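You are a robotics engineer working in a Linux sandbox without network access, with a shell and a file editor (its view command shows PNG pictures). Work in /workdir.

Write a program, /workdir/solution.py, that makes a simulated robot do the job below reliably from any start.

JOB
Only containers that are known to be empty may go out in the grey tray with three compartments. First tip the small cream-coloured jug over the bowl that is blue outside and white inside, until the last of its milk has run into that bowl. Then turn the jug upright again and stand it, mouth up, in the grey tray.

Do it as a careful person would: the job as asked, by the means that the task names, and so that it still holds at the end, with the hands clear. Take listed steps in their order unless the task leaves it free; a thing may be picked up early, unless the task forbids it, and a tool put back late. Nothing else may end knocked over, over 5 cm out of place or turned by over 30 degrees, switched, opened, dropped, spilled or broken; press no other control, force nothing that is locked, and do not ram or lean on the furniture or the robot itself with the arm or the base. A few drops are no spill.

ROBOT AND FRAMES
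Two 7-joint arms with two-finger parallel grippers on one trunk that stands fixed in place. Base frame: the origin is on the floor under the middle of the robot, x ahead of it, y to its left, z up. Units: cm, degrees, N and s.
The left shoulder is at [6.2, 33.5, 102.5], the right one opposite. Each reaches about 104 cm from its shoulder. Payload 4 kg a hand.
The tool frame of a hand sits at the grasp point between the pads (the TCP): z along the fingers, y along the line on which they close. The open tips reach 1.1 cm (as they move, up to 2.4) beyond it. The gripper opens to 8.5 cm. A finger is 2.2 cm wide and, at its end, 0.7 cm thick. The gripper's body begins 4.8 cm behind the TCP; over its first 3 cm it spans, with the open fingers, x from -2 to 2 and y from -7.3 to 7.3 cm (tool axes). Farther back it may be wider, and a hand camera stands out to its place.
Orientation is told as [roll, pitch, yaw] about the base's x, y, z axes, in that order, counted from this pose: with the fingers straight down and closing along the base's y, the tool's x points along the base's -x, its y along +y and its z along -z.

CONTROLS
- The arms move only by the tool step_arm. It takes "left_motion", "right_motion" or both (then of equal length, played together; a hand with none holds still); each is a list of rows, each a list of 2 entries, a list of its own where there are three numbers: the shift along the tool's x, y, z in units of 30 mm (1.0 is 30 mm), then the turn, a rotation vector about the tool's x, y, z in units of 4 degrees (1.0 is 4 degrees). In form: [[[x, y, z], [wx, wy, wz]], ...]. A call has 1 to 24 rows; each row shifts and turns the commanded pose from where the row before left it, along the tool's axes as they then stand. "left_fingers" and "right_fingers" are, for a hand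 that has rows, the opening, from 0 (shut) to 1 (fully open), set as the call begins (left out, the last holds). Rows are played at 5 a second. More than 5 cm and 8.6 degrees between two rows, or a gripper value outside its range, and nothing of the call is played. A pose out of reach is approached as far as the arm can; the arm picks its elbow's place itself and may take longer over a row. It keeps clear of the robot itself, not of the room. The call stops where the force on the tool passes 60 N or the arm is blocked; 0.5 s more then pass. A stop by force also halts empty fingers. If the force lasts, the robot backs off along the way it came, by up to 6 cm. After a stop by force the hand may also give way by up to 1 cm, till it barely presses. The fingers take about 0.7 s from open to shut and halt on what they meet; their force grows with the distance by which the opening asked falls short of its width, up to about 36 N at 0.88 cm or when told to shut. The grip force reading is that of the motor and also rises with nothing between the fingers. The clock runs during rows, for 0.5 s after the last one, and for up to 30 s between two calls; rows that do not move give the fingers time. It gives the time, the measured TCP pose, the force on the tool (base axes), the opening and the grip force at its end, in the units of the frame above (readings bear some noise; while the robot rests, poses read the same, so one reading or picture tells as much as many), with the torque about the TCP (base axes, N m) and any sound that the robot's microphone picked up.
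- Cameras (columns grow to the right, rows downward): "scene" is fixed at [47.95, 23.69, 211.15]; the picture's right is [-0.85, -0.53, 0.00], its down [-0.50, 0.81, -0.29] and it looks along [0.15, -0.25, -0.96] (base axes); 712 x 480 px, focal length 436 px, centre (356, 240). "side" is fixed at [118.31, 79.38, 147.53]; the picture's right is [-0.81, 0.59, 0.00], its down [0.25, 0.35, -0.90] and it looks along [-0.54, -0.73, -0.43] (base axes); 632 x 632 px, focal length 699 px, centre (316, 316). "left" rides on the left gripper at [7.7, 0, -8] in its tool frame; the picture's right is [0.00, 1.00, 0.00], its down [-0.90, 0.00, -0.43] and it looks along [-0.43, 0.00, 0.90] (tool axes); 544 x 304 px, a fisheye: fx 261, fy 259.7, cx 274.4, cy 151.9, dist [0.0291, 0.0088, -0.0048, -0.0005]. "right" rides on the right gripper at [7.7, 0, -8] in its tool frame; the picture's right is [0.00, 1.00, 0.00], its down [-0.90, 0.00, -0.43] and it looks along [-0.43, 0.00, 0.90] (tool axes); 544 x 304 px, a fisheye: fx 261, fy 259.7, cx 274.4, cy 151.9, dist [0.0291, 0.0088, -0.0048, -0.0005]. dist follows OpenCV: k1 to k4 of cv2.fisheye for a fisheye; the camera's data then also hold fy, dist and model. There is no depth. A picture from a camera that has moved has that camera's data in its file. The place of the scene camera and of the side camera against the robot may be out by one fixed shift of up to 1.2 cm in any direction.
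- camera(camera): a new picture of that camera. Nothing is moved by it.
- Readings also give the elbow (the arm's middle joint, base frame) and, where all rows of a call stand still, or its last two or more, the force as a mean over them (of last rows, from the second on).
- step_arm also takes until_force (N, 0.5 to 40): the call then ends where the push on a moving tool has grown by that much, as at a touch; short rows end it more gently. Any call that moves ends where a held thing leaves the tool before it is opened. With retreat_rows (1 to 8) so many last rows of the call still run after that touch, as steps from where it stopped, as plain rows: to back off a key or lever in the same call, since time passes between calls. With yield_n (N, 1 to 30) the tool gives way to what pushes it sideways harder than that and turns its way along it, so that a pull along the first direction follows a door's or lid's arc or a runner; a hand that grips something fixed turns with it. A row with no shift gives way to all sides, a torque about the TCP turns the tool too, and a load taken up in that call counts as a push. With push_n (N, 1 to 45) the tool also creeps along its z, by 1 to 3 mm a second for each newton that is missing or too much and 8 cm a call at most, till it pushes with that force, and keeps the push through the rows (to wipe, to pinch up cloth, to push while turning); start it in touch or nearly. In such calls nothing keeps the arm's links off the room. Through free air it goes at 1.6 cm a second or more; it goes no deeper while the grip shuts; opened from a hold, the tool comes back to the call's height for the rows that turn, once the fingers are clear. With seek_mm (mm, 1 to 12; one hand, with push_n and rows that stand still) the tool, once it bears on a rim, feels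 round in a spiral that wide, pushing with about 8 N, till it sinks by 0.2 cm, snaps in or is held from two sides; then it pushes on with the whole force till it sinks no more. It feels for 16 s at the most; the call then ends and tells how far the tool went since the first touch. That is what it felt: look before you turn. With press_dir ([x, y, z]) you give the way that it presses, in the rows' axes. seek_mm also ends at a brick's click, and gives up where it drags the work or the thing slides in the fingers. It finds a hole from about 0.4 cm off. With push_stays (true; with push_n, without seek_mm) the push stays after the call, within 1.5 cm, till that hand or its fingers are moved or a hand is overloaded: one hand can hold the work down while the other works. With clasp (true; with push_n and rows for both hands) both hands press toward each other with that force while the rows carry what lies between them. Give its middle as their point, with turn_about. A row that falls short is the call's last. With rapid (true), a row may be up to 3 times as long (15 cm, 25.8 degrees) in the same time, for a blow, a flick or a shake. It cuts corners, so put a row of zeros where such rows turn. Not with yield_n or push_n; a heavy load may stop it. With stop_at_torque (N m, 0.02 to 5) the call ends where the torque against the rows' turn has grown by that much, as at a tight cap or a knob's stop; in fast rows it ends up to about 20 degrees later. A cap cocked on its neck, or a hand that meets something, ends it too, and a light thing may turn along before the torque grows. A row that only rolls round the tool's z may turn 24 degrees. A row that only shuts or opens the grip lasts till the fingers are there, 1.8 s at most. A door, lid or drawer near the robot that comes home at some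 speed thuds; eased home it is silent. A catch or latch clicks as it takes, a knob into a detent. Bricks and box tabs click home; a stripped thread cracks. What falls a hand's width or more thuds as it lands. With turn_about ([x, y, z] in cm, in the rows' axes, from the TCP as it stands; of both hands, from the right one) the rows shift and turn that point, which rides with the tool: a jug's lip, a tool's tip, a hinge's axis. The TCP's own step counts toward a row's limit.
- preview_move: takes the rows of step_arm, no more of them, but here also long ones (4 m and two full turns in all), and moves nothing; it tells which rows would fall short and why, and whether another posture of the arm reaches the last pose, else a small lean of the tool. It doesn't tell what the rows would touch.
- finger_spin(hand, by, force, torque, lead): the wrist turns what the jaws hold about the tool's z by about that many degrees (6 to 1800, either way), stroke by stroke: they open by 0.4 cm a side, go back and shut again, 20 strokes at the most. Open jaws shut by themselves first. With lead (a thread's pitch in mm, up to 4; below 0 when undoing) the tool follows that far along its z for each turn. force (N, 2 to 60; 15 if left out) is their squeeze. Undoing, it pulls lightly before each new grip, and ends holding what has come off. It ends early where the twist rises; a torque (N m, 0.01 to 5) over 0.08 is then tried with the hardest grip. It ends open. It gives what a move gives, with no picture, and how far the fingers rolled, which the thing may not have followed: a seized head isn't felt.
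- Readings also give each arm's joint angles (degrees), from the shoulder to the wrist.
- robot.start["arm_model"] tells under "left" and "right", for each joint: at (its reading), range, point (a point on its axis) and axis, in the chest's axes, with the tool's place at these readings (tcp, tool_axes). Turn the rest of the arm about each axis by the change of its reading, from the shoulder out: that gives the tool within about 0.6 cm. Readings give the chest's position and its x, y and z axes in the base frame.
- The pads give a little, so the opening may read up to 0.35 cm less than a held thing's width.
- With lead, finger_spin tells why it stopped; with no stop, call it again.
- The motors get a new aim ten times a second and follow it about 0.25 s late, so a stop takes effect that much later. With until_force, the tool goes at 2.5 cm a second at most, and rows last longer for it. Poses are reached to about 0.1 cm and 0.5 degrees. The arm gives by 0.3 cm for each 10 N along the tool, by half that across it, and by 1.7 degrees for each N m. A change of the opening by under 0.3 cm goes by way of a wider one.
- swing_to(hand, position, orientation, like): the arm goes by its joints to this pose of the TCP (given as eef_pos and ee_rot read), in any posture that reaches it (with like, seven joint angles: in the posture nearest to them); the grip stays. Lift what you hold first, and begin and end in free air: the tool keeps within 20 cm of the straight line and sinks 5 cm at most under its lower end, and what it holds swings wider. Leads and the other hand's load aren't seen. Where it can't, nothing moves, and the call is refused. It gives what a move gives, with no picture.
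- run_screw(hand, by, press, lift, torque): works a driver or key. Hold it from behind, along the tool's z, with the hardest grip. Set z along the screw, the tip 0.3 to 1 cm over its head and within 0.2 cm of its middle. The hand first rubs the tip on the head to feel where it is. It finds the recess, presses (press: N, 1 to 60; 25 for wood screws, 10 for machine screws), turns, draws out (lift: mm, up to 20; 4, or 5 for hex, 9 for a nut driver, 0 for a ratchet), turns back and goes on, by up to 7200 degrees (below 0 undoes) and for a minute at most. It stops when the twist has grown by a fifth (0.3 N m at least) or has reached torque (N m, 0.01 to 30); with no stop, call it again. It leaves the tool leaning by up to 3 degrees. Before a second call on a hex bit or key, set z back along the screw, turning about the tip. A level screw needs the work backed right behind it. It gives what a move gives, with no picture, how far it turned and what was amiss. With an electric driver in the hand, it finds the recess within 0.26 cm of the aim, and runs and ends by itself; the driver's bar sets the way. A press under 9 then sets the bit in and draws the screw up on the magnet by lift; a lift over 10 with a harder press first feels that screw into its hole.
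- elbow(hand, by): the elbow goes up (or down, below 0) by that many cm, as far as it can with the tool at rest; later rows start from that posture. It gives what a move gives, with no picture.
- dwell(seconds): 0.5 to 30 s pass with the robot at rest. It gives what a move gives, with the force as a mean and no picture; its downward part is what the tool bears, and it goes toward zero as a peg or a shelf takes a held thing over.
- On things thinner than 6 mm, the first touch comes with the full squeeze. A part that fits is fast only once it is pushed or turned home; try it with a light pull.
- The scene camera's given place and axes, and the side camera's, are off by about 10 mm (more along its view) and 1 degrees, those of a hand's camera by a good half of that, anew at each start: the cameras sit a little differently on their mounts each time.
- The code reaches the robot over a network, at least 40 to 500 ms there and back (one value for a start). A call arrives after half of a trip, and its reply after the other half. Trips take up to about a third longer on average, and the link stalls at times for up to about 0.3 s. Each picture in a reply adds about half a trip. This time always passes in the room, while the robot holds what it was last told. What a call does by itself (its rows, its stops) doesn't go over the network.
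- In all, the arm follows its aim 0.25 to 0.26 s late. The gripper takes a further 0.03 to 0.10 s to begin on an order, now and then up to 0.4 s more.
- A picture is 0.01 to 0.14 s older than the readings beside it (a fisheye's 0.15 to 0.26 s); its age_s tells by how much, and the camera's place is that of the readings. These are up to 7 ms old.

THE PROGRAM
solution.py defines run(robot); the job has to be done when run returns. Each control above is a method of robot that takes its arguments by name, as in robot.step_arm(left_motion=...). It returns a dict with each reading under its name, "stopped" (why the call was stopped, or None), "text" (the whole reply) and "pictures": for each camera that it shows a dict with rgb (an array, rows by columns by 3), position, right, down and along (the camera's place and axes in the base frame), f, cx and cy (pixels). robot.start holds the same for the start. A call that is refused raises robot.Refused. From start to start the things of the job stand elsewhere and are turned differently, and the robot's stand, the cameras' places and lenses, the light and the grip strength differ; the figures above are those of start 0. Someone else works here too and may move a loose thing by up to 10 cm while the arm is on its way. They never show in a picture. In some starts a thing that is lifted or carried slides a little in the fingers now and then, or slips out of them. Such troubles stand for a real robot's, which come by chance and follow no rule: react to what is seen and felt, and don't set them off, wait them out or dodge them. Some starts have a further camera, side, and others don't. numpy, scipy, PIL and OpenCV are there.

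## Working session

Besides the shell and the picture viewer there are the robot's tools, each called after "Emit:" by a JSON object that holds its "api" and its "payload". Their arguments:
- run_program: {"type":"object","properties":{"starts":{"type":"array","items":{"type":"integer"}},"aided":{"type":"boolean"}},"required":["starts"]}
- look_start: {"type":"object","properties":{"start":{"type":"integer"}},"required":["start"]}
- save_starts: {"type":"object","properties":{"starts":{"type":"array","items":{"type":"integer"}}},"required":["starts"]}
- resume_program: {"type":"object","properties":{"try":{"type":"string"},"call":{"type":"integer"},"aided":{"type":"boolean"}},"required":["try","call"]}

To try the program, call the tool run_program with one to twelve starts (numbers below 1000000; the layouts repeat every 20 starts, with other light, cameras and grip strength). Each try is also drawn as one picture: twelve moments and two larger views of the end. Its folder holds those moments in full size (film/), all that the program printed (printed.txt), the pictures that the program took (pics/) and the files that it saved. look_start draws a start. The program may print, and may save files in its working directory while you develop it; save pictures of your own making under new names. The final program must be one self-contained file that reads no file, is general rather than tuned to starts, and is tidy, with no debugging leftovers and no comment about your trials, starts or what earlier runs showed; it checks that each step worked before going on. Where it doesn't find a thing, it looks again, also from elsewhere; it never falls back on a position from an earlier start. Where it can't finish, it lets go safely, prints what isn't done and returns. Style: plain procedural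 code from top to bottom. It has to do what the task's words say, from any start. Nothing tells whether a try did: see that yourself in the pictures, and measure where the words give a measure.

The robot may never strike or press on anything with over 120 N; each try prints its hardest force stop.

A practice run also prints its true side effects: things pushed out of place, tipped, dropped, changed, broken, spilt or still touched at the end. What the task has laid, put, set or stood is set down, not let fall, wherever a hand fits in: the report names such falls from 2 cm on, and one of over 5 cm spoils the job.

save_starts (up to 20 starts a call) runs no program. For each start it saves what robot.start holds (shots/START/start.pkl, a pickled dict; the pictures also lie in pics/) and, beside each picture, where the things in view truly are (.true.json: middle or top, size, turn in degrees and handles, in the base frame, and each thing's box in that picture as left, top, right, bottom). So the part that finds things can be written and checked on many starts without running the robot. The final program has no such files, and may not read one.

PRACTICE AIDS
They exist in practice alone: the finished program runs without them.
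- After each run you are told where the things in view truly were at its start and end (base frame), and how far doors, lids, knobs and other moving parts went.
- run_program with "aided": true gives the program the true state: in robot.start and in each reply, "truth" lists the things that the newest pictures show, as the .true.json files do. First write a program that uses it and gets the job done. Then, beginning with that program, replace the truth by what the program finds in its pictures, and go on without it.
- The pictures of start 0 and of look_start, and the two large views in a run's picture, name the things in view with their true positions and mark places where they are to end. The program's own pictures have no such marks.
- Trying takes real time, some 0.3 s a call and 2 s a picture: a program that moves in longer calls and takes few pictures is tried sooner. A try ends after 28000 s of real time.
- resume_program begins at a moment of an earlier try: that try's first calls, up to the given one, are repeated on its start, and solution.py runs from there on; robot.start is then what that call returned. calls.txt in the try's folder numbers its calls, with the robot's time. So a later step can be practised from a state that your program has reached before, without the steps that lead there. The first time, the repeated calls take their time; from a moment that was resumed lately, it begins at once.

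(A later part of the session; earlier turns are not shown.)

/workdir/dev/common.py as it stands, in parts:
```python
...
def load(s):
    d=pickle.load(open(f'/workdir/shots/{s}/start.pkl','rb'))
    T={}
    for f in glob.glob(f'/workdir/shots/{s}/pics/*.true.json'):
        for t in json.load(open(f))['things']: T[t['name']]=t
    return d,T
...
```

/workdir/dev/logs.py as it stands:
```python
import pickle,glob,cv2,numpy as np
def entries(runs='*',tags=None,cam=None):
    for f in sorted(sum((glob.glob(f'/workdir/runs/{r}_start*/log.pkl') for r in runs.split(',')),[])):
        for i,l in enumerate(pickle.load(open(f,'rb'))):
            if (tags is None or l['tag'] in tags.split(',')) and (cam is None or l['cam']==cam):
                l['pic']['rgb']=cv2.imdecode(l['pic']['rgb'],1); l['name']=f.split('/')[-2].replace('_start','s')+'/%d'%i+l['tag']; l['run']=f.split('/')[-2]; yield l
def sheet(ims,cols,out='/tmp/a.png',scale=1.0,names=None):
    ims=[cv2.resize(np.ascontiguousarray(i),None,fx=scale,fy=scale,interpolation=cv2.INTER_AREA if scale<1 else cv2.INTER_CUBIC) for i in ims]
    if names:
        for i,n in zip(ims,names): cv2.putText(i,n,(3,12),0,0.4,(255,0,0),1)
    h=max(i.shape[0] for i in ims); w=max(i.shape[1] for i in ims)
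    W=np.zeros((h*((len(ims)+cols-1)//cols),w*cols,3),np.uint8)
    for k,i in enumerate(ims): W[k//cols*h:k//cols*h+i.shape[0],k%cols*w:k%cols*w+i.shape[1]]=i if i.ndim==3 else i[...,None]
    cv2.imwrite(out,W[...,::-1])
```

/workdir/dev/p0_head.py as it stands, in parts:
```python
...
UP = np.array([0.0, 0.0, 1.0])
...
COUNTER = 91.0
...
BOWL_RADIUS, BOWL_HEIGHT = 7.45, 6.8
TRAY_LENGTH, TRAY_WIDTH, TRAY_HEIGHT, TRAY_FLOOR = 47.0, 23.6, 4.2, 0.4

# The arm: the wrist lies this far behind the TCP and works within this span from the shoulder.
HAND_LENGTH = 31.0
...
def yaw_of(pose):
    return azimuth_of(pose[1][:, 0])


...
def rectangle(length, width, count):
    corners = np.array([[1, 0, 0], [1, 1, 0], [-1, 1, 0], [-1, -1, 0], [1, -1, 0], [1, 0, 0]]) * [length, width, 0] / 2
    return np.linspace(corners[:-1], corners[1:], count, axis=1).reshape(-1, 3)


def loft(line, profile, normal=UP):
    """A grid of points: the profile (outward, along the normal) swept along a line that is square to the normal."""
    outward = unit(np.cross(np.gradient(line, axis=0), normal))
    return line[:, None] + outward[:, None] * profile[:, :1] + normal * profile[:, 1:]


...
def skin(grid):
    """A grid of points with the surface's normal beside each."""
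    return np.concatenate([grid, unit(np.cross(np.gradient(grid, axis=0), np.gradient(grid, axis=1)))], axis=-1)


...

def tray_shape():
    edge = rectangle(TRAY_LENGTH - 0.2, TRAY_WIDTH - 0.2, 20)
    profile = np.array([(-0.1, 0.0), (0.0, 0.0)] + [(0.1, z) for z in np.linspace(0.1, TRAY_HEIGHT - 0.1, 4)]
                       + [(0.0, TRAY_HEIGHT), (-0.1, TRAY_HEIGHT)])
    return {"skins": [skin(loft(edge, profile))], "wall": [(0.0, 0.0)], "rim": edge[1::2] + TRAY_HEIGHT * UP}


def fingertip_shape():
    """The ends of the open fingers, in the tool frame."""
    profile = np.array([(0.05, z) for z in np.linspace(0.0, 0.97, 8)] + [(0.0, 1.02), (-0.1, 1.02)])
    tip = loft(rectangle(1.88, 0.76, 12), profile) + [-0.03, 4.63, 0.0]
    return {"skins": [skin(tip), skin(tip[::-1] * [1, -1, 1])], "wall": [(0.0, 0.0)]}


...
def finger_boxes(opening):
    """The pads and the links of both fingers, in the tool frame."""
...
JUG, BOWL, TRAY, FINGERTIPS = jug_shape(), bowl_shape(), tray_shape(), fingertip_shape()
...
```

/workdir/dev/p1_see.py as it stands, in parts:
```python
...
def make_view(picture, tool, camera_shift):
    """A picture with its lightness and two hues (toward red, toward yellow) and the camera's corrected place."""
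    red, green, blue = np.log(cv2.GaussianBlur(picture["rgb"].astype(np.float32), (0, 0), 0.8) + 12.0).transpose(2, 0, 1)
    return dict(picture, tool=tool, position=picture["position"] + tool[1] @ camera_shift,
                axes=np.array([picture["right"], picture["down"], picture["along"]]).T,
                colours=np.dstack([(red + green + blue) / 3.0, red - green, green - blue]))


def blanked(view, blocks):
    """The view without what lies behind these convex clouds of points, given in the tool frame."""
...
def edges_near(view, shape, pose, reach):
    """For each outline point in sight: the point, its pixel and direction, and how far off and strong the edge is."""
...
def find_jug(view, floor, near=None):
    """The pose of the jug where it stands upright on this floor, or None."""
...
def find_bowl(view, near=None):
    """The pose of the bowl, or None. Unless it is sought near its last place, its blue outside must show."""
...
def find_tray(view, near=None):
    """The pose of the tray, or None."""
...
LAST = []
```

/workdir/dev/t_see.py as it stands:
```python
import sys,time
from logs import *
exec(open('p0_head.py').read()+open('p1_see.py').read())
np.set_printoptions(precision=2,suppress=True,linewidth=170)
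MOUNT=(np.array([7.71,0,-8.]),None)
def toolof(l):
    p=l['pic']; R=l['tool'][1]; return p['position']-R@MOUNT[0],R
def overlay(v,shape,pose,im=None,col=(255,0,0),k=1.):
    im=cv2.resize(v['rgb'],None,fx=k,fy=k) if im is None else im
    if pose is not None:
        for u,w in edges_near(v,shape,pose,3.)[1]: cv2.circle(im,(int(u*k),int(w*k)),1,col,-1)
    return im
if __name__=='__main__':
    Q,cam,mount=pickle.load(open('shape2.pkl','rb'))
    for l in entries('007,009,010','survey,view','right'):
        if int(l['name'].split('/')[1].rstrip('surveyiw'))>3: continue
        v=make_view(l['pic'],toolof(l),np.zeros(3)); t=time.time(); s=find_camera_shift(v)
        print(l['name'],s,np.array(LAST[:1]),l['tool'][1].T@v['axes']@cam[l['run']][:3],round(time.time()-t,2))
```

```bash
cd /workdir/dev; ls ../runs; cat > t_find.py <<'EOF'
from t_see import *
Q,cam,mount=pickle.load(open('shape2.pkl','rb'))
def shift_of(l,v):
    return l['tool'][1].T@v['axes']@cam[l['run']][:3] if l['run'] in cam else np.zeros(3)
def view_of(l):
    v=make_view(l['pic'],toolof(l),np.zeros(3)); return make_view(l['pic'],toolof(l),shift_of(l,v))
def err(p,t,mod=360):
    if p is None: return 'None'
    if t is None: return 'no truth %s'%p[0]
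    return 'd %s yaw %.1f'%(p[0]-t[0],(yaw_of(p)-yaw_of(t)+mod/2)%mod-mod/2 if mod else 0)
if __name__=='__main__':
    ims=[];names=[]
    for l in entries('007,009,010',sys.argv[1],'right'):
        v=blanked(view_of(l),finger_boxes(8.5)); im=None
        for k,f,S,mod in (('jug',lambda:find_jug(v,COUNTER),JUG,360),('bowl',lambda:find_bowl(v),BOWL,0),('tray',lambda:find_tray(v),TRAY,180)):
            if k not in sys.argv[2]: continue
            t=time.time(); p=f(); print(l['name'],k,err(p,l['things'].get(k),mod),np.array(LAST),round(time.time()-t,2))
            im=overlay(v,S,p,im)
        ims.append(im);names.append(l['name'])
    sheet(ims[:12],3,names=names)
EOF
python t_find.py survey jug,bowl,tray
```

```text
002_start9
003_start15
003_start4
003_start8
003_start9
004_start9
005_start1
005_start10
005_start11
005_start17
005_start2
005_start9
006_start9
007_start0
007_start1
007_start11
007_start2
008_start11
008_start4
008_start5
008_start9
009_start11
009_start9
010_start10
010_start11
010_start12
010_start18
010_start2
010_start5
007s0/0survey jug d [-0.21 -0.03  0.  ] yaw 1.7 [0.87 0.57] 2.79
007s0/0survey bowl None [0. 0.] 0.63
007s0/0survey tray d [-0.58 -1.57  0.  ] yaw 0.7 [0.77 0.  ] 1.04
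007s1/0survey jug d [ 0.6  -0.62  0.  ] yaw -1.0 [0.84 0.57] 2.33
007s1/0survey bowl d [-25.98 -16.27   0.  ] yaw 0.0 [0.66 0.  ] 0.52
007s1/0survey tray d [ 0.2  -0.56  0.  ] yaw 0.4 [0.73 0.  ] 1.18
007s11/0survey jug d [-0.31 -0.43  0.  ] yaw 0.0 [0.78 0.54] 2.11
007s11/0survey bowl None [0. 0.] 0.47
007s11/0survey tray d [-0.29 -1.63  0.  ] yaw 0.0 [0.74 0.  ] 1.37
007s2/0survey jug d [ 0.17 -0.16  0.  ] yaw -2.1 [0.81 0.57] 2.71
007s2/0survey bowl d [0.13 0.07 0.  ] yaw 0.0 [0.84 0.  ] 0.37
007s2/0survey tray d [0.07 0.13 0.  ] yaw -0.5 [0.87 0.7 ] 1.37
009s11/0survey jug d [-0.36 -0.46  0.  ] yaw 0.0 [0.78 0.55] 2.75
009s11/0survey bowl None [0. 0.] 0.51
009s11/0survey tray d [-0.41 -1.56  0.  ] yaw 0.2 [0.75 0.  ] 1.24
009s9/0survey jug d [-0.22  0.55  0.  ] yaw 0.9 [0.81 0.55] 2.74
009s9/0survey bowl None [0. 0.] 0.57
009s9/0survey tray d [-0.35  0.58  0.  ] yaw 0.3 [0.96 0.  ] 1.03
010s10/0survey jug d [-0.42 -0.45  0.  ] yaw 1.8 [0.78 0.61] 2.55
010s10/0survey bowl d [-0.4  -0.66  0.  ] yaw 0.0 [0.84 0.  ] 0.54
010s10/0survey tray d [-0.47 -0.95  0.  ] yaw -0.3 [0.82 0.72] 1.38
010s11/0survey jug d [-0.37 -0.45  0.  ] yaw 0.0 [0.77 0.56] 2.19
010s11/0survey bowl None [0. 0.] 0.5
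010s11/0survey tray d [-0.35 -1.46  0.  ] yaw 0.0 [0.75 0.  ] 1.15
010s12/0survey jug d [ 0.34 -0.12  0.  ] yaw -2.1 [0.81 0.41] 2.2
010s12/0survey bowl d [0.02 0.01 0.  ] yaw 0.0 [0.85 0.  ] 0.35
010s12/0survey tray d [0.47 0.18 0.  ] yaw -0.3 [0.88 0.  ] 1.25
010s18/0survey jug d [ 0.12 -0.1   0.  ] yaw -1.4 [0.82 0.6 ] 2.27
010s18/0survey bowl d [-14.63  -3.2    0.  ] yaw 0.0 [0.57 0.  ] 0.39
010s18/0survey tray d [-0.02 -0.01  0.  ] yaw 0.0 [0.96 0.72] 1.12
010s2/0survey jug d [ 0.15 -0.17  0.  ] yaw -1.5 [0.8  0.55] 2.43
010s2/0survey bowl d [0.09 0.1  0.  ] yaw 0.0 [0.84 0.  ] 0.5
010s2/0survey tray d [-0.02  0.14  0.  ] yaw -0.4 [0.86 0.7 ] 1.59
010s5/0survey jug d [-0.54 -0.09  0.  ] yaw -1.1 [0.85 0.56] 2.37
010s5/0survey bowl None [0. 0.] 0.46
010s5/0survey tray d [-0.28 -0.04  0.  ] yaw -0.7 [0.88 0.  ] 1.43
```

View /tmp/a.png

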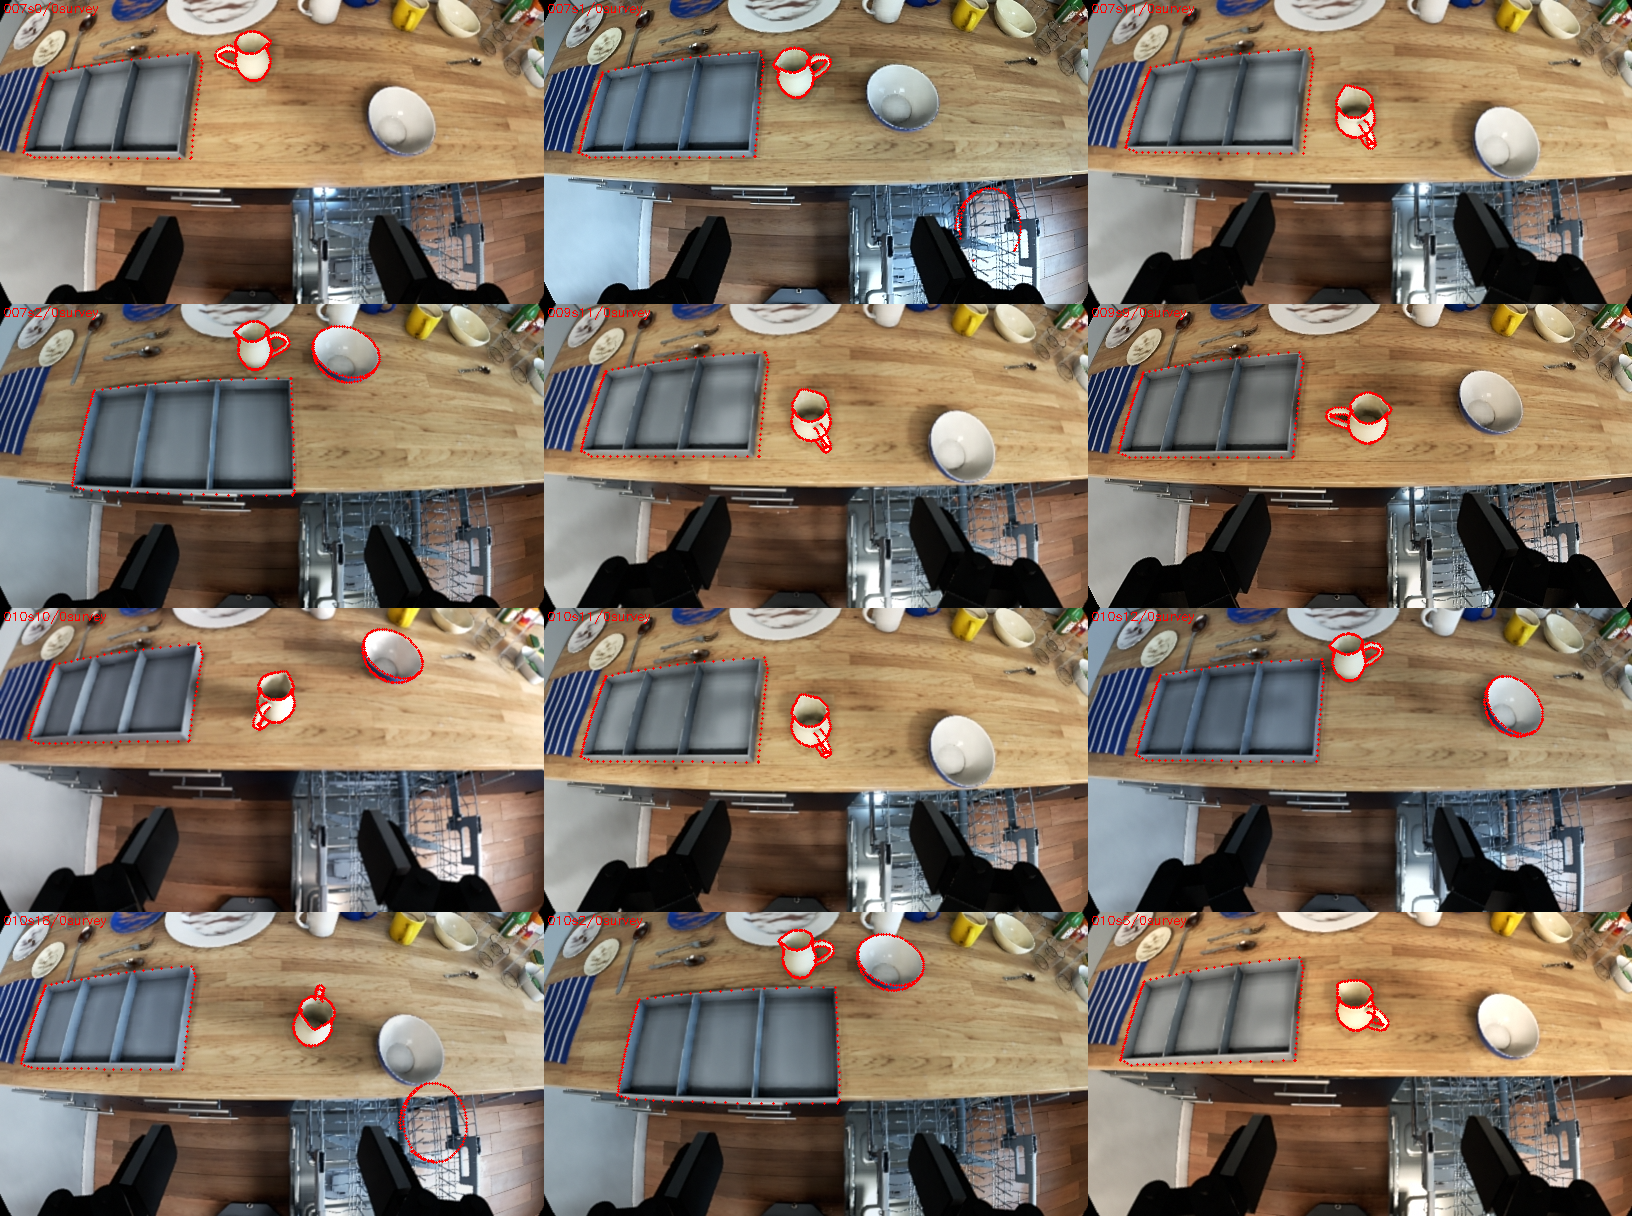

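```bash
cd /workdir/dev; python - <<'EOF'
import re
s=open('p0_head.py').read()
old=s[s.index("def tray_shape():"):s.index("def fingertip_shape")]
new='''def tray_shape():
    edge = rectangle(TRAY_LENGTH - 0.2, TRAY_WIDTH - 0.2, 20)
    side = [(0.1, z) for z in np.linspace(0.1, TRAY_HEIGHT - 0.1, 4)]
    profile = np.array([(-0.1, 0.0), (0.0, 0.0)] + side + [(0.0, TRAY_HEIGHT), (-0.1, TRAY_HEIGHT)])
    divider = loft(rectangle(0.2, TRAY_WIDTH - 2.0, 20), profile[2:])
    return {"skins": [skin(loft(edge, profile))] + [skin(divider + [x, 0.0, 0.0]) for x in DIVIDERS],
            "wall": [(0.0, 0.0)], "rim": edge[1::2] + TRAY_HEIGHT * UP}


'''
s=s.replace(old,new).replace("TRAY_LENGTH, TRAY_WIDTH, TRAY_HEIGHT, TRAY_FLOOR = 47.0, 23.6, 4.2, 0.4\n","TRAY_LENGTH, TRAY_WIDTH, TRAY_HEIGHT, TRAY_FLOOR = 47.0, 23.6, 4.2, 0.4\nDIVIDERS = (-7.8, 7.8)\n")
open('p0_head.py','w').write(s)
EOF
cat > t_tray.py <<'EOF'
from t_find import *
ims=[]
for l in entries('010','tray,end','right'):
    if l['run'] not in ('010_start11','010_start2'): continue
    v=view_of(l); im=cv2.resize(v['rgb'],None,fx=1.5,fy=1.5)
    im=np.clip(im*1.3,0,255).astype(np.uint8)
    for u,w in edges_near(v,TRAY,l['things']['tray'],3.)[1]: im[int(w*1.5),int(u*1.5)]=(255,0,0);im[int(w*1.5)+1,int(u*1.5)]=(255,0,0)
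    ims.append(im)
sheet(ims,2)
EOF
python t_tray.py
```

```text
(no output)
```

View /tmp/a.png

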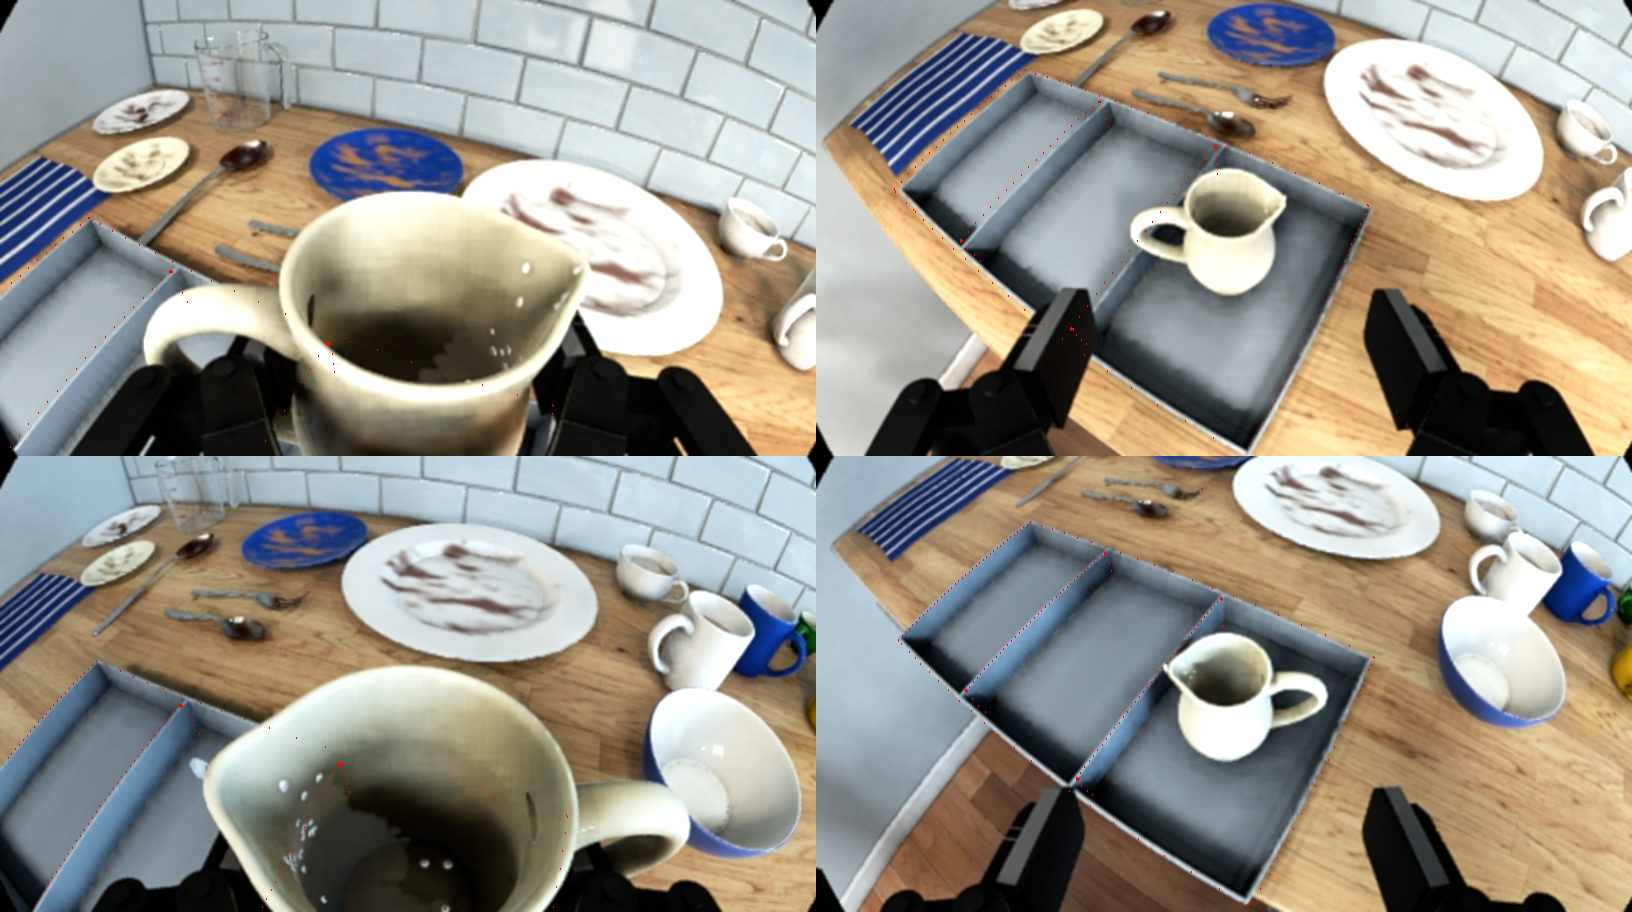

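```bash
cd /workdir; python - <<'EOF'
import json,glob
for s in range(20):
    T={}
    for f in glob.glob(f'shots/{s}/**/*.true.json',recursive=True):
        d=json.load(open(f)); d=d if isinstance(d,list) else d.get('things',d)
        for t in d: T[t['name']]=t
    print(s,[(T[n]['size'],T[n].get('foot_top_z')) for n in ('milk jug','clean cereal bowl','cutlery tray') if n in T], T['cutlery tray']['centre'],T['cutlery tray']['yaw'])
EOF
ls shots | head -30
```

```text
0 [([11.5, 7.5, 10.0], [91.0, 101.0]), ([15.0, 14.8, 6.8], [91.0, 97.8]), ([47.0, 23.6, 4.0], [91.0, 95.3])] [80.0, 30.0, 93.2] -90.0
1 [([11.5, 7.5, 10.0], [91.0, 101.0]), ([15.0, 14.8, 6.8], [91.0, 97.8]), ([47.0, 23.6, 4.0], [91.0, 95.3])] [80.0, 25.0, 93.2] -90.0
2 [([11.5, 7.5, 10.0], [91.0, 101.0]), ([15.0, 14.8, 6.8], [91.0, 97.8]), ([47.0, 23.6, 4.0], [91.0, 95.0])] [73.4, 7.6, 93.0] 91.0
3 [([11.5, 7.5, 10.0], [91.0, 101.0]), ([15.0, 14.8, 6.8], [91.0, 97.8]), ([47.0, 23.6, 4.0], [91.0, 95.3])] [80.0, 20.0, 93.2] -90.0
4 [([11.5, 7.5, 10.0], [91.0, 101.0]), ([15.0, 14.8, 6.8], [91.0, 97.8]), ([47.0, 23.6, 4.0], [91.0, 95.3])] [80.0, 30.0, 93.2] -90.0
5 [([11.5, 7.5, 10.0], [91.0, 101.0]), ([15.0, 14.8, 6.8], [91.0, 97.8]), ([47.0, 23.6, 4.0], [91.0, 95.0])] [81.1, 25.8, 93.0] 92.0
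6 [([11.5, 7.5, 10.0], [91.0, 101.0]), ([15.0, 14.8, 6.8], [91.0, 97.8]), ([47.0, 23.6, 4.0], [91.0, 95.0])] [76.2, 28.5, 93.0] 88.0
7 [([11.5, 7.5, 10.0], [91.0, 101.0]), ([15.0, 14.8, 6.8], [91.0, 97.8]), ([47.0, 23.6, 4.0], [91.0, 95.3])] [80.0, 20.0, 93.2] -90.0
8 [([11.5, 7.5, 10.0], [91.0, 101.0]), ([15.0, 14.8, 6.8], [91.0, 97.8]), ([47.0, 23.6, 4.0], [91.0, 95.3])] [80.0, 30.0, 93.2] -90.0
9 [([11.5, 7.5, 10.0], [91.0, 101.0]), ([15.0, 14.8, 6.8], [91.0, 97.8]), ([47.0, 23.6, 4.0], [91.0, 95.3])] [80.0, 25.0, 93.2] -90.0
10 [([11.5, 7.5, 10.0], [91.0, 101.0]), ([15.0, 14.8, 6.8], [91.0, 97.8]), ([47.0, 23.6, 4.0], [91.0, 95.3])] [85.0, 30.0, 93.2] -90.0
11 [([11.5, 7.5, 10.0], [91.0, 101.0]), ([15.0, 14.8, 6.8], [91.0, 97.8]), ([47.0, 23.6, 4.0], [91.0, 95.3])] [80.0, 25.0, 93.2] -90.0
12 [([11.5, 7.5, 10.0], [91.0, 101.0]), ([15.0, 14.8, 6.8], [91.0, 97.8]), ([47.0, 23.6, 4.0], [91.0, 95.3])] [80.0, 20.0, 93.2] -90.0
13 [([11.5, 7.5, 10.0], [91.0, 101.0]), ([15.0, 14.8, 6.8], [91.0, 97.8]), ([47.0, 23.6, 4.0], [91.0, 95.3])] [85.0, 25.0, 93.2] -90.0
14 [([11.5, 7.5, 10.0], [91.0, 101.0]), ([15.0, 14.8, 6.8], [91.0, 97.8]), ([47.0, 23.6, 4.0], [91.0, 95.3])] [80.0, 20.0, 93.2] -90.0
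15 [([11.5, 7.5, 10.0], [91.0, 101.0]), ([15.0, 14.8, 6.8], [91.0, 97.8]), ([47.0, 23.6, 4.0], [91.0, 95.3])] [85.0, 25.0, 93.2] -90.0
16 [([11.5, 7.5, 10.0], [91.0, 101.0]), ([15.0, 14.8, 6.8], [91.0, 97.8]), ([47.0, 23.6, 4.0], [91.0, 95.0])] [78.7, 33.4, 93.0] 96.0
17 [([11.5, 7.5, 10.0], [91.0, 101.0]), ([15.0, 14.8, 6.8], [91.0, 97.8]), ([47.0, 23.6, 4.0], [91.0, 95.3])] [80.0, 30.0, 93.2] -90.0
18 [([11.5, 7.5, 10.0], [91.0, 101.0]), ([15.0, 14.8, 6.8], [91.0, 97.8]), ([47.0, 23.6, 4.0], [91.0, 95.3])] [80.0, 30.0, 93.2] -90.0
19 [([11.5, 7.5, 10.0], [91.0, 101.0]), ([15.0, 14.8, 6.8], [91.0, 97.8]), ([47.0, 23.6, 4.0], [91.0, 95.3])] [80.0, 20.0, 93.2] -90.0
0
1
10
11
12
13
14
15
16
17
18
19
2
3
4
5
6
7
8
9
```

```bash
cd /workdir/dev; python - <<'EOF'
from t_find import *
for k in cam: print(k,cam[k])
for l in entries('007,009,010','survey','right'):
    p=l['pic']; print(l['name'],{k:p[k] for k in p if k not in('rgb','position','right','down','along')})
EOF
sed -n 1,80p fitshape2.py
```

```text
007_start0 [ 0.05 -0.43  0.73  0.15 -0.35  0.42]
007_start1 [-0.01 -0.67  0.36 -0.43 -0.64 -0.02]
007_start11 [-0.01  0.47  0.09  0.23 -0.46 -0.06]
007_start2 [ 0.12 -0.69  0.83 -0.09 -0.09 -0.14]
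009_start11 [ 0.01  0.5   0.08  0.31 -0.62 -0.07]
009_start9 [-0.15  0.71  0.6   0.31  0.49  0.14]
010_start10 [ 0.43  0.14  0.2   0.45 -0.45 -0.31]
010_start11 [-0.02  0.49  0.05  0.39 -0.48 -0.11]
010_start12 [ 0.51 -0.1  -1.36 -0.2   0.01 -0.48]
010_start18 [ 0.37 -0.45  0.41 -0.08 -0.11 -0.14]
010_start2 [ 0.1  -0.68  0.82 -0.06 -0.01 -0.27]
010_start5 [-0.38  0.15  0.53  0.57  0.02 -0.47]
007s0/0survey {'f': 261.0, 'cx': 274.4, 'cy': 151.9, 'fy': 259.7, 'dist': array([ 0.03,  0.01, -0.  , -0.  ]), 'model': 'fisheye', 'age_s': 0.205}
007s1/0survey {'f': 261.0, 'cx': 274.4, 'cy': 151.9, 'fy': 259.7, 'dist': array([ 0.03,  0.01, -0.  , -0.  ]), 'model': 'fisheye', 'age_s': 0.251}
007s11/0survey {'f': 261.0, 'cx': 274.4, 'cy': 151.9, 'fy': 259.7, 'dist': array([ 0.03,  0.01, -0.  , -0.  ]), 'model': 'fisheye', 'age_s': 0.181}
007s2/0survey {'f': 261.0, 'cx': 274.4, 'cy': 151.9, 'fy': 259.7, 'dist': array([ 0.03,  0.01, -0.  , -0.  ]), 'model': 'fisheye', 'age_s': 0.234}
009s11/0survey {'f': 261.0, 'cx': 274.4, 'cy': 151.9, 'fy': 259.7, 'dist': array([ 0.03,  0.01, -0.  , -0.  ]), 'model': 'fisheye', 'age_s': 0.179}
009s9/0survey {'f': 261.0, 'cx': 274.4, 'cy': 151.9, 'fy': 259.7, 'dist': array([ 0.03,  0.01, -0.  , -0.  ]), 'model': 'fisheye', 'age_s': 0.189}
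010s10/0survey {'f': 261.0, 'cx': 274.4, 'cy': 151.9, 'fy': 259.7, 'dist': array([ 0.03,  0.01, -0.  , -0.  ]), 'model': 'fisheye', 'age_s': 0.188}
010s11/0survey {'f': 261.0, 'cx': 274.4, 'cy': 151.9, 'fy': 259.7, 'dist': array([ 0.03,  0.01, -0.  , -0.  ]), 'model': 'fisheye', 'age_s': 0.189}
010s12/0survey {'f': 261.0, 'cx': 274.4, 'cy': 151.9, 'fy': 259.7, 'dist': array([ 0.03,  0.01, -0.  , -0.  ]), 'model': 'fisheye', 'age_s': 0.225}
010s18/0survey {'f': 261.0, 'cx': 274.4, 'cy': 151.9, 'fy': 259.7, 'dist': array([ 0.03,  0.01, -0.  , -0.  ]), 'model': 'fisheye', 'age_s': 0.252}
010s2/0survey {'f': 261.0, 'cx': 274.4, 'cy': 151.9, 'fy': 259.7, 'dist': array([ 0.03,  0.01, -0.  , -0.  ]), 'model': 'fisheye', 'age_s': 0.225}
010s5/0survey {'f': 261.0, 'cx': 274.4, 'cy': 151.9, 'fy': 259.7, 'dist': array([ 0.03,  0.01, -0.  , -0.  ]), 'model': 'fisheye', 'age_s': 0.189}
from core import *; from logs import *
import pickle
np.set_printoptions(precision=2,suppress=True,linewidth=170)
ALL=list(entries('007,009,010',None,'right'))
runs=sorted({l['run'] for l in ALL})
mount={}
for r in runs:
    ms=[compose(inverse(l['tool']),(l['pic']['position'],np.array([l['pic'][k] for k in('right','down','along')]).T)) for l in ALL if l['run']==r]
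    mount[r]=(np.median([m[0] for m in ms],0),Rotation.from_matrix([m[1] for m in ms]).mean().as_matrix()); print(r,mount[r][0],np.std([m[0] for m in ms],0),mount[r][1][:,2])
qj=pickle.load(open('shape.pkl','rb'))[0]
def loft(ring,profile):
    out=unit(np.cross(np.gradient(ring,axis=0),UP)); return ring[:,None]+out[:,None]*profile[None,:,:1]+UP*profile[None,:,1:]
def rect(a,b,n):
    c=np.array([[a,0,0],[a,b,0],[-a,b,0],[-a,-b,0],[a,-b,0],[a,0,0]])
    return np.vstack([np.linspace(p,q,n) for p,q in zip(c[:-1],c[1:])])
def finger_model(q):
    yi,th,xt,xb,zt=q; r=0.05
    prof=np.array([(r,z) for z in np.linspace(-1.8,zt-r,14)]+[(0,zt),(-0.1,zt)])
    P=loft(rect((xt+xb)/2-r,th/2-r,10),prof)+[(xt-xb)/2,yi+th/2,0]
    return [surface(P),surface(P*[1,-1,1])],lambda p:np.zeros(p.shape[:-1],bool)
BZ=[0.05,0.8,1.6,3,5,6.6]
def bowl_model(q):
    wall=smooth(np.c_[q[:6],BZ],16); prof=np.vstack([wall,lip(q[5]+0.02,q[6],q[7]),[q[5]-2*q[7]-0.1,q[6]-0.8]])
    return [surface(lathe(prof,np.arange(0,361.,4.)))],lambda p:(np.hypot(p[...,0],p[...,1])<np.interp(p[...,2],wall[:,1],wall[:,0],left=0,right=0)-0.5)
def tray_model(q):
    a,b,h,z0=q; r=0.1
    prof=np.array([(-0.1,z0),(0,z0)]+[(r,z) for z in np.linspace(z0+r,h-r,5)]+[(0,h),(-0.1,h)])
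    return [surface(loft(rect(a-r,b-r,24),prof))],lambda p:np.zeros(p.shape[:-1],bool)
M={'jug':(jug_model,qj.copy(),np.r_[[.3]*8,.02,.05,.4,10,.6,1,.3,.2,.2,[.3]*14]),
   'finger':(finger_model,np.array([4.25,0.7,1.1,1.1,1.1]),np.array([.03,.2,.05,.05,.3])),
   'bowl':(bowl_model,np.array([3.2,3.3,4.7,6.1,7.1,7.43,6.8,0.15]),np.r_[[.5]*5,.1,.1,.03]),
   'tray':(tray_model,np.array([23.5,11.8,4.1,0.1]),np.array([.3,.3,.3,.3]))}
Q={k:M[k][1].copy() for k in M}; o=0; QI={}
for k in M: QI[k]=o+np.arange(len(Q[k])); o+=len(Q[k])
nq=o; OBS=[]
for l in ALL:
    if l['tag'] not in ('survey','pre','view','in','out','above','off','end','letgo'): continue
    v=prepare(l['pic']); T=l['things']
    tool=compose((v['position'],np.array([v[k] for k in('right','down','along')]).T),inverse(mount[l['run']]))
    if 'jug' in T and tilt_of(T['jug'])<1 and l['tag']!='in': OBS.append((l,v,'jug',T['jug']))
    if l['width']>8.3 and l['tag'] in('pre','view','end'): OBS.append((l,v,'finger',tool))
    if l['tag'] in('pre','view','survey'):
        for k in('bowl','tray'):
            if k in T: OBS.append((l,v,k,T[k]))
cam=np.zeros((len(runs),6)); dp=np.zeros((len(OBS),3)); n=nq+cam.size+dp.size
def camview(v,c):
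    v=dict(v); M=np.array([v['right'],v['down'],v['along']]).T
    v['position']=v['position']+M@c[:3]; M=M@Rotation.from_rotvec(np.radians(c[3:])).as_matrix(); v['right'],v['down'],v['along']=M.T; return v
def pose(p,d): return p[0]+[d[0],d[1],0],turn(UP,d[2])@p[1]
for it,reach in enumerate([14,12,10,8,8,6,6,4,4,3,3,2.5,2.5]):
    S={k:M[k][0](Q[k]) for k in M}; Sd={k:[M[k][0](Q[k]+1e-2*e)[0] for e in np.eye(len(Q[k]))] for k in M}
    A=np.zeros((n,n)); b=np.zeros(n); rs={k:[] for k in M}
    for i,(l,v0,k,p0) in enumerate(OBS):
        r=runs.index(l['run']); v=camview(v0,cam[r]); p=pose(p0,dp[i]); eye=placed(inverse(p),v['position'])
        cr=crossings(S[k][0],eye); P,N=at_crossings(S[k][0],cr); vis=visible(P,eye,S[k][1])
        uv=project(v,placed(p,P)); nn=unit(project(v,placed(p,P+0.01*N))-uv)
        if k=='finger': v['lab']=v['lab']+[20,0,0]; v['lab']=v['lab'].astype(np.float32)
        off,g,ok=match(v,uv,nn,reach*min(1.3,max(0.6,18/np.linalg.norm(eye-5*UP))))
        if (vis&ok).sum()<10: continue
        w=vis*ok*np.minimum(g/12,1)**2/(1+(off/(0.3*reach))**2)*0.1
        J=[((project(v,placed(p,at_crossings(s,cr)[0]))-uv)*nn).sum(1)/1e-2 for s in Sd[k]]
        J+=[((project(camview(v0,cam[r]+1e-2*e),placed(p,P))-uv)*nn).sum(1)/1e-2 for e in np.eye(6)]
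        J+=[((project(v,placed(pose(p0,dp[i]+1e-2*e),P))-uv)*nn).sum(1)/1e-2 for e in np.eye(3)]
        J=np.array(J).T; idx=np.r_[QI[k],nq+6*r+np.arange(6),nq+cam.size+3*i+np.arange(3)]
        A[np.ix_(idx,idx)]+=J.T@(J*w[:,None]); b[idx]+=J.T@(w*off); rs[k].append(np.median(np.abs(off[vis&ok])))
    sig=np.r_[np.concatenate([M[k][2] for k in M])*(1 if it>1 else 0.01),np.tile([.4,.4,.6,.4,.4,.4],len(runs)),np.concatenate([[.08,.08,.5] if k!='finger' else [1e-3]*3 for _,_,k,_ in OBS])]
    x=np.r_[np.concatenate([Q[k]-M[k][1] for k in M]),cam.ravel(),dp.ravel()]
    d=np.linalg.solve(A+np.diag(1/sig**2),b-x/sig**2)
    for k in M: Q[k]+=d[QI[k]]
    cam+=d[nq:nq+cam.size].reshape(-1,6); dp+=d[nq+cam.size:].reshape(-1,3)
print({k:np.round([np.median(rs[k]),np.max(rs[k])],2) for k in M})
for k in M: print(k,Q[k])
for r,c in zip(runs,cam): print(r,c)
pickle.dump((Q,dict(zip(runs,cam)),mount),open('shape2.pkl','wb'))
S={k:M[k][0](Q[k]) for k in M}; ims={}
for i,(l,v0,k,p0) in enumerate(OBS):
    if l['name'] in ('009s9/4pre','010s18/3view','010s11/4pre','010s2/3view'):
        v=camview(v0,cam[runs.index(l['run'])]); p=pose(p0,dp[i]); eye=placed(inverse(p),v['position']); P,N=at_crossings(S[k][0],crossings(S[k][0],eye))
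        ims[l['name']]=draw(v,project(v,placed(p,P[visible(P,eye,S[k][1])])),k=1.6,im=ims.get(l['name']))
sheet(list(ims.values()),2)
```

```bash
cd /workdir/dev; python - <<'EOF'
from logs import *
ims=[];names=[]
for run in ('010_start10','010_start12','010_start2'):
    for l in entries('010','bowl,dry,poured,back,survey'):
        if l['run']==run and l['cam']!='scene' and not (l['tag']=='survey' and l['cam']=='right'): ims.append(l['pic']['rgb']); names.append(l['name']+l['cam'])
sheet(ims,3,names=names,scale=0.85)
EOF
```

```text
(no output)
```

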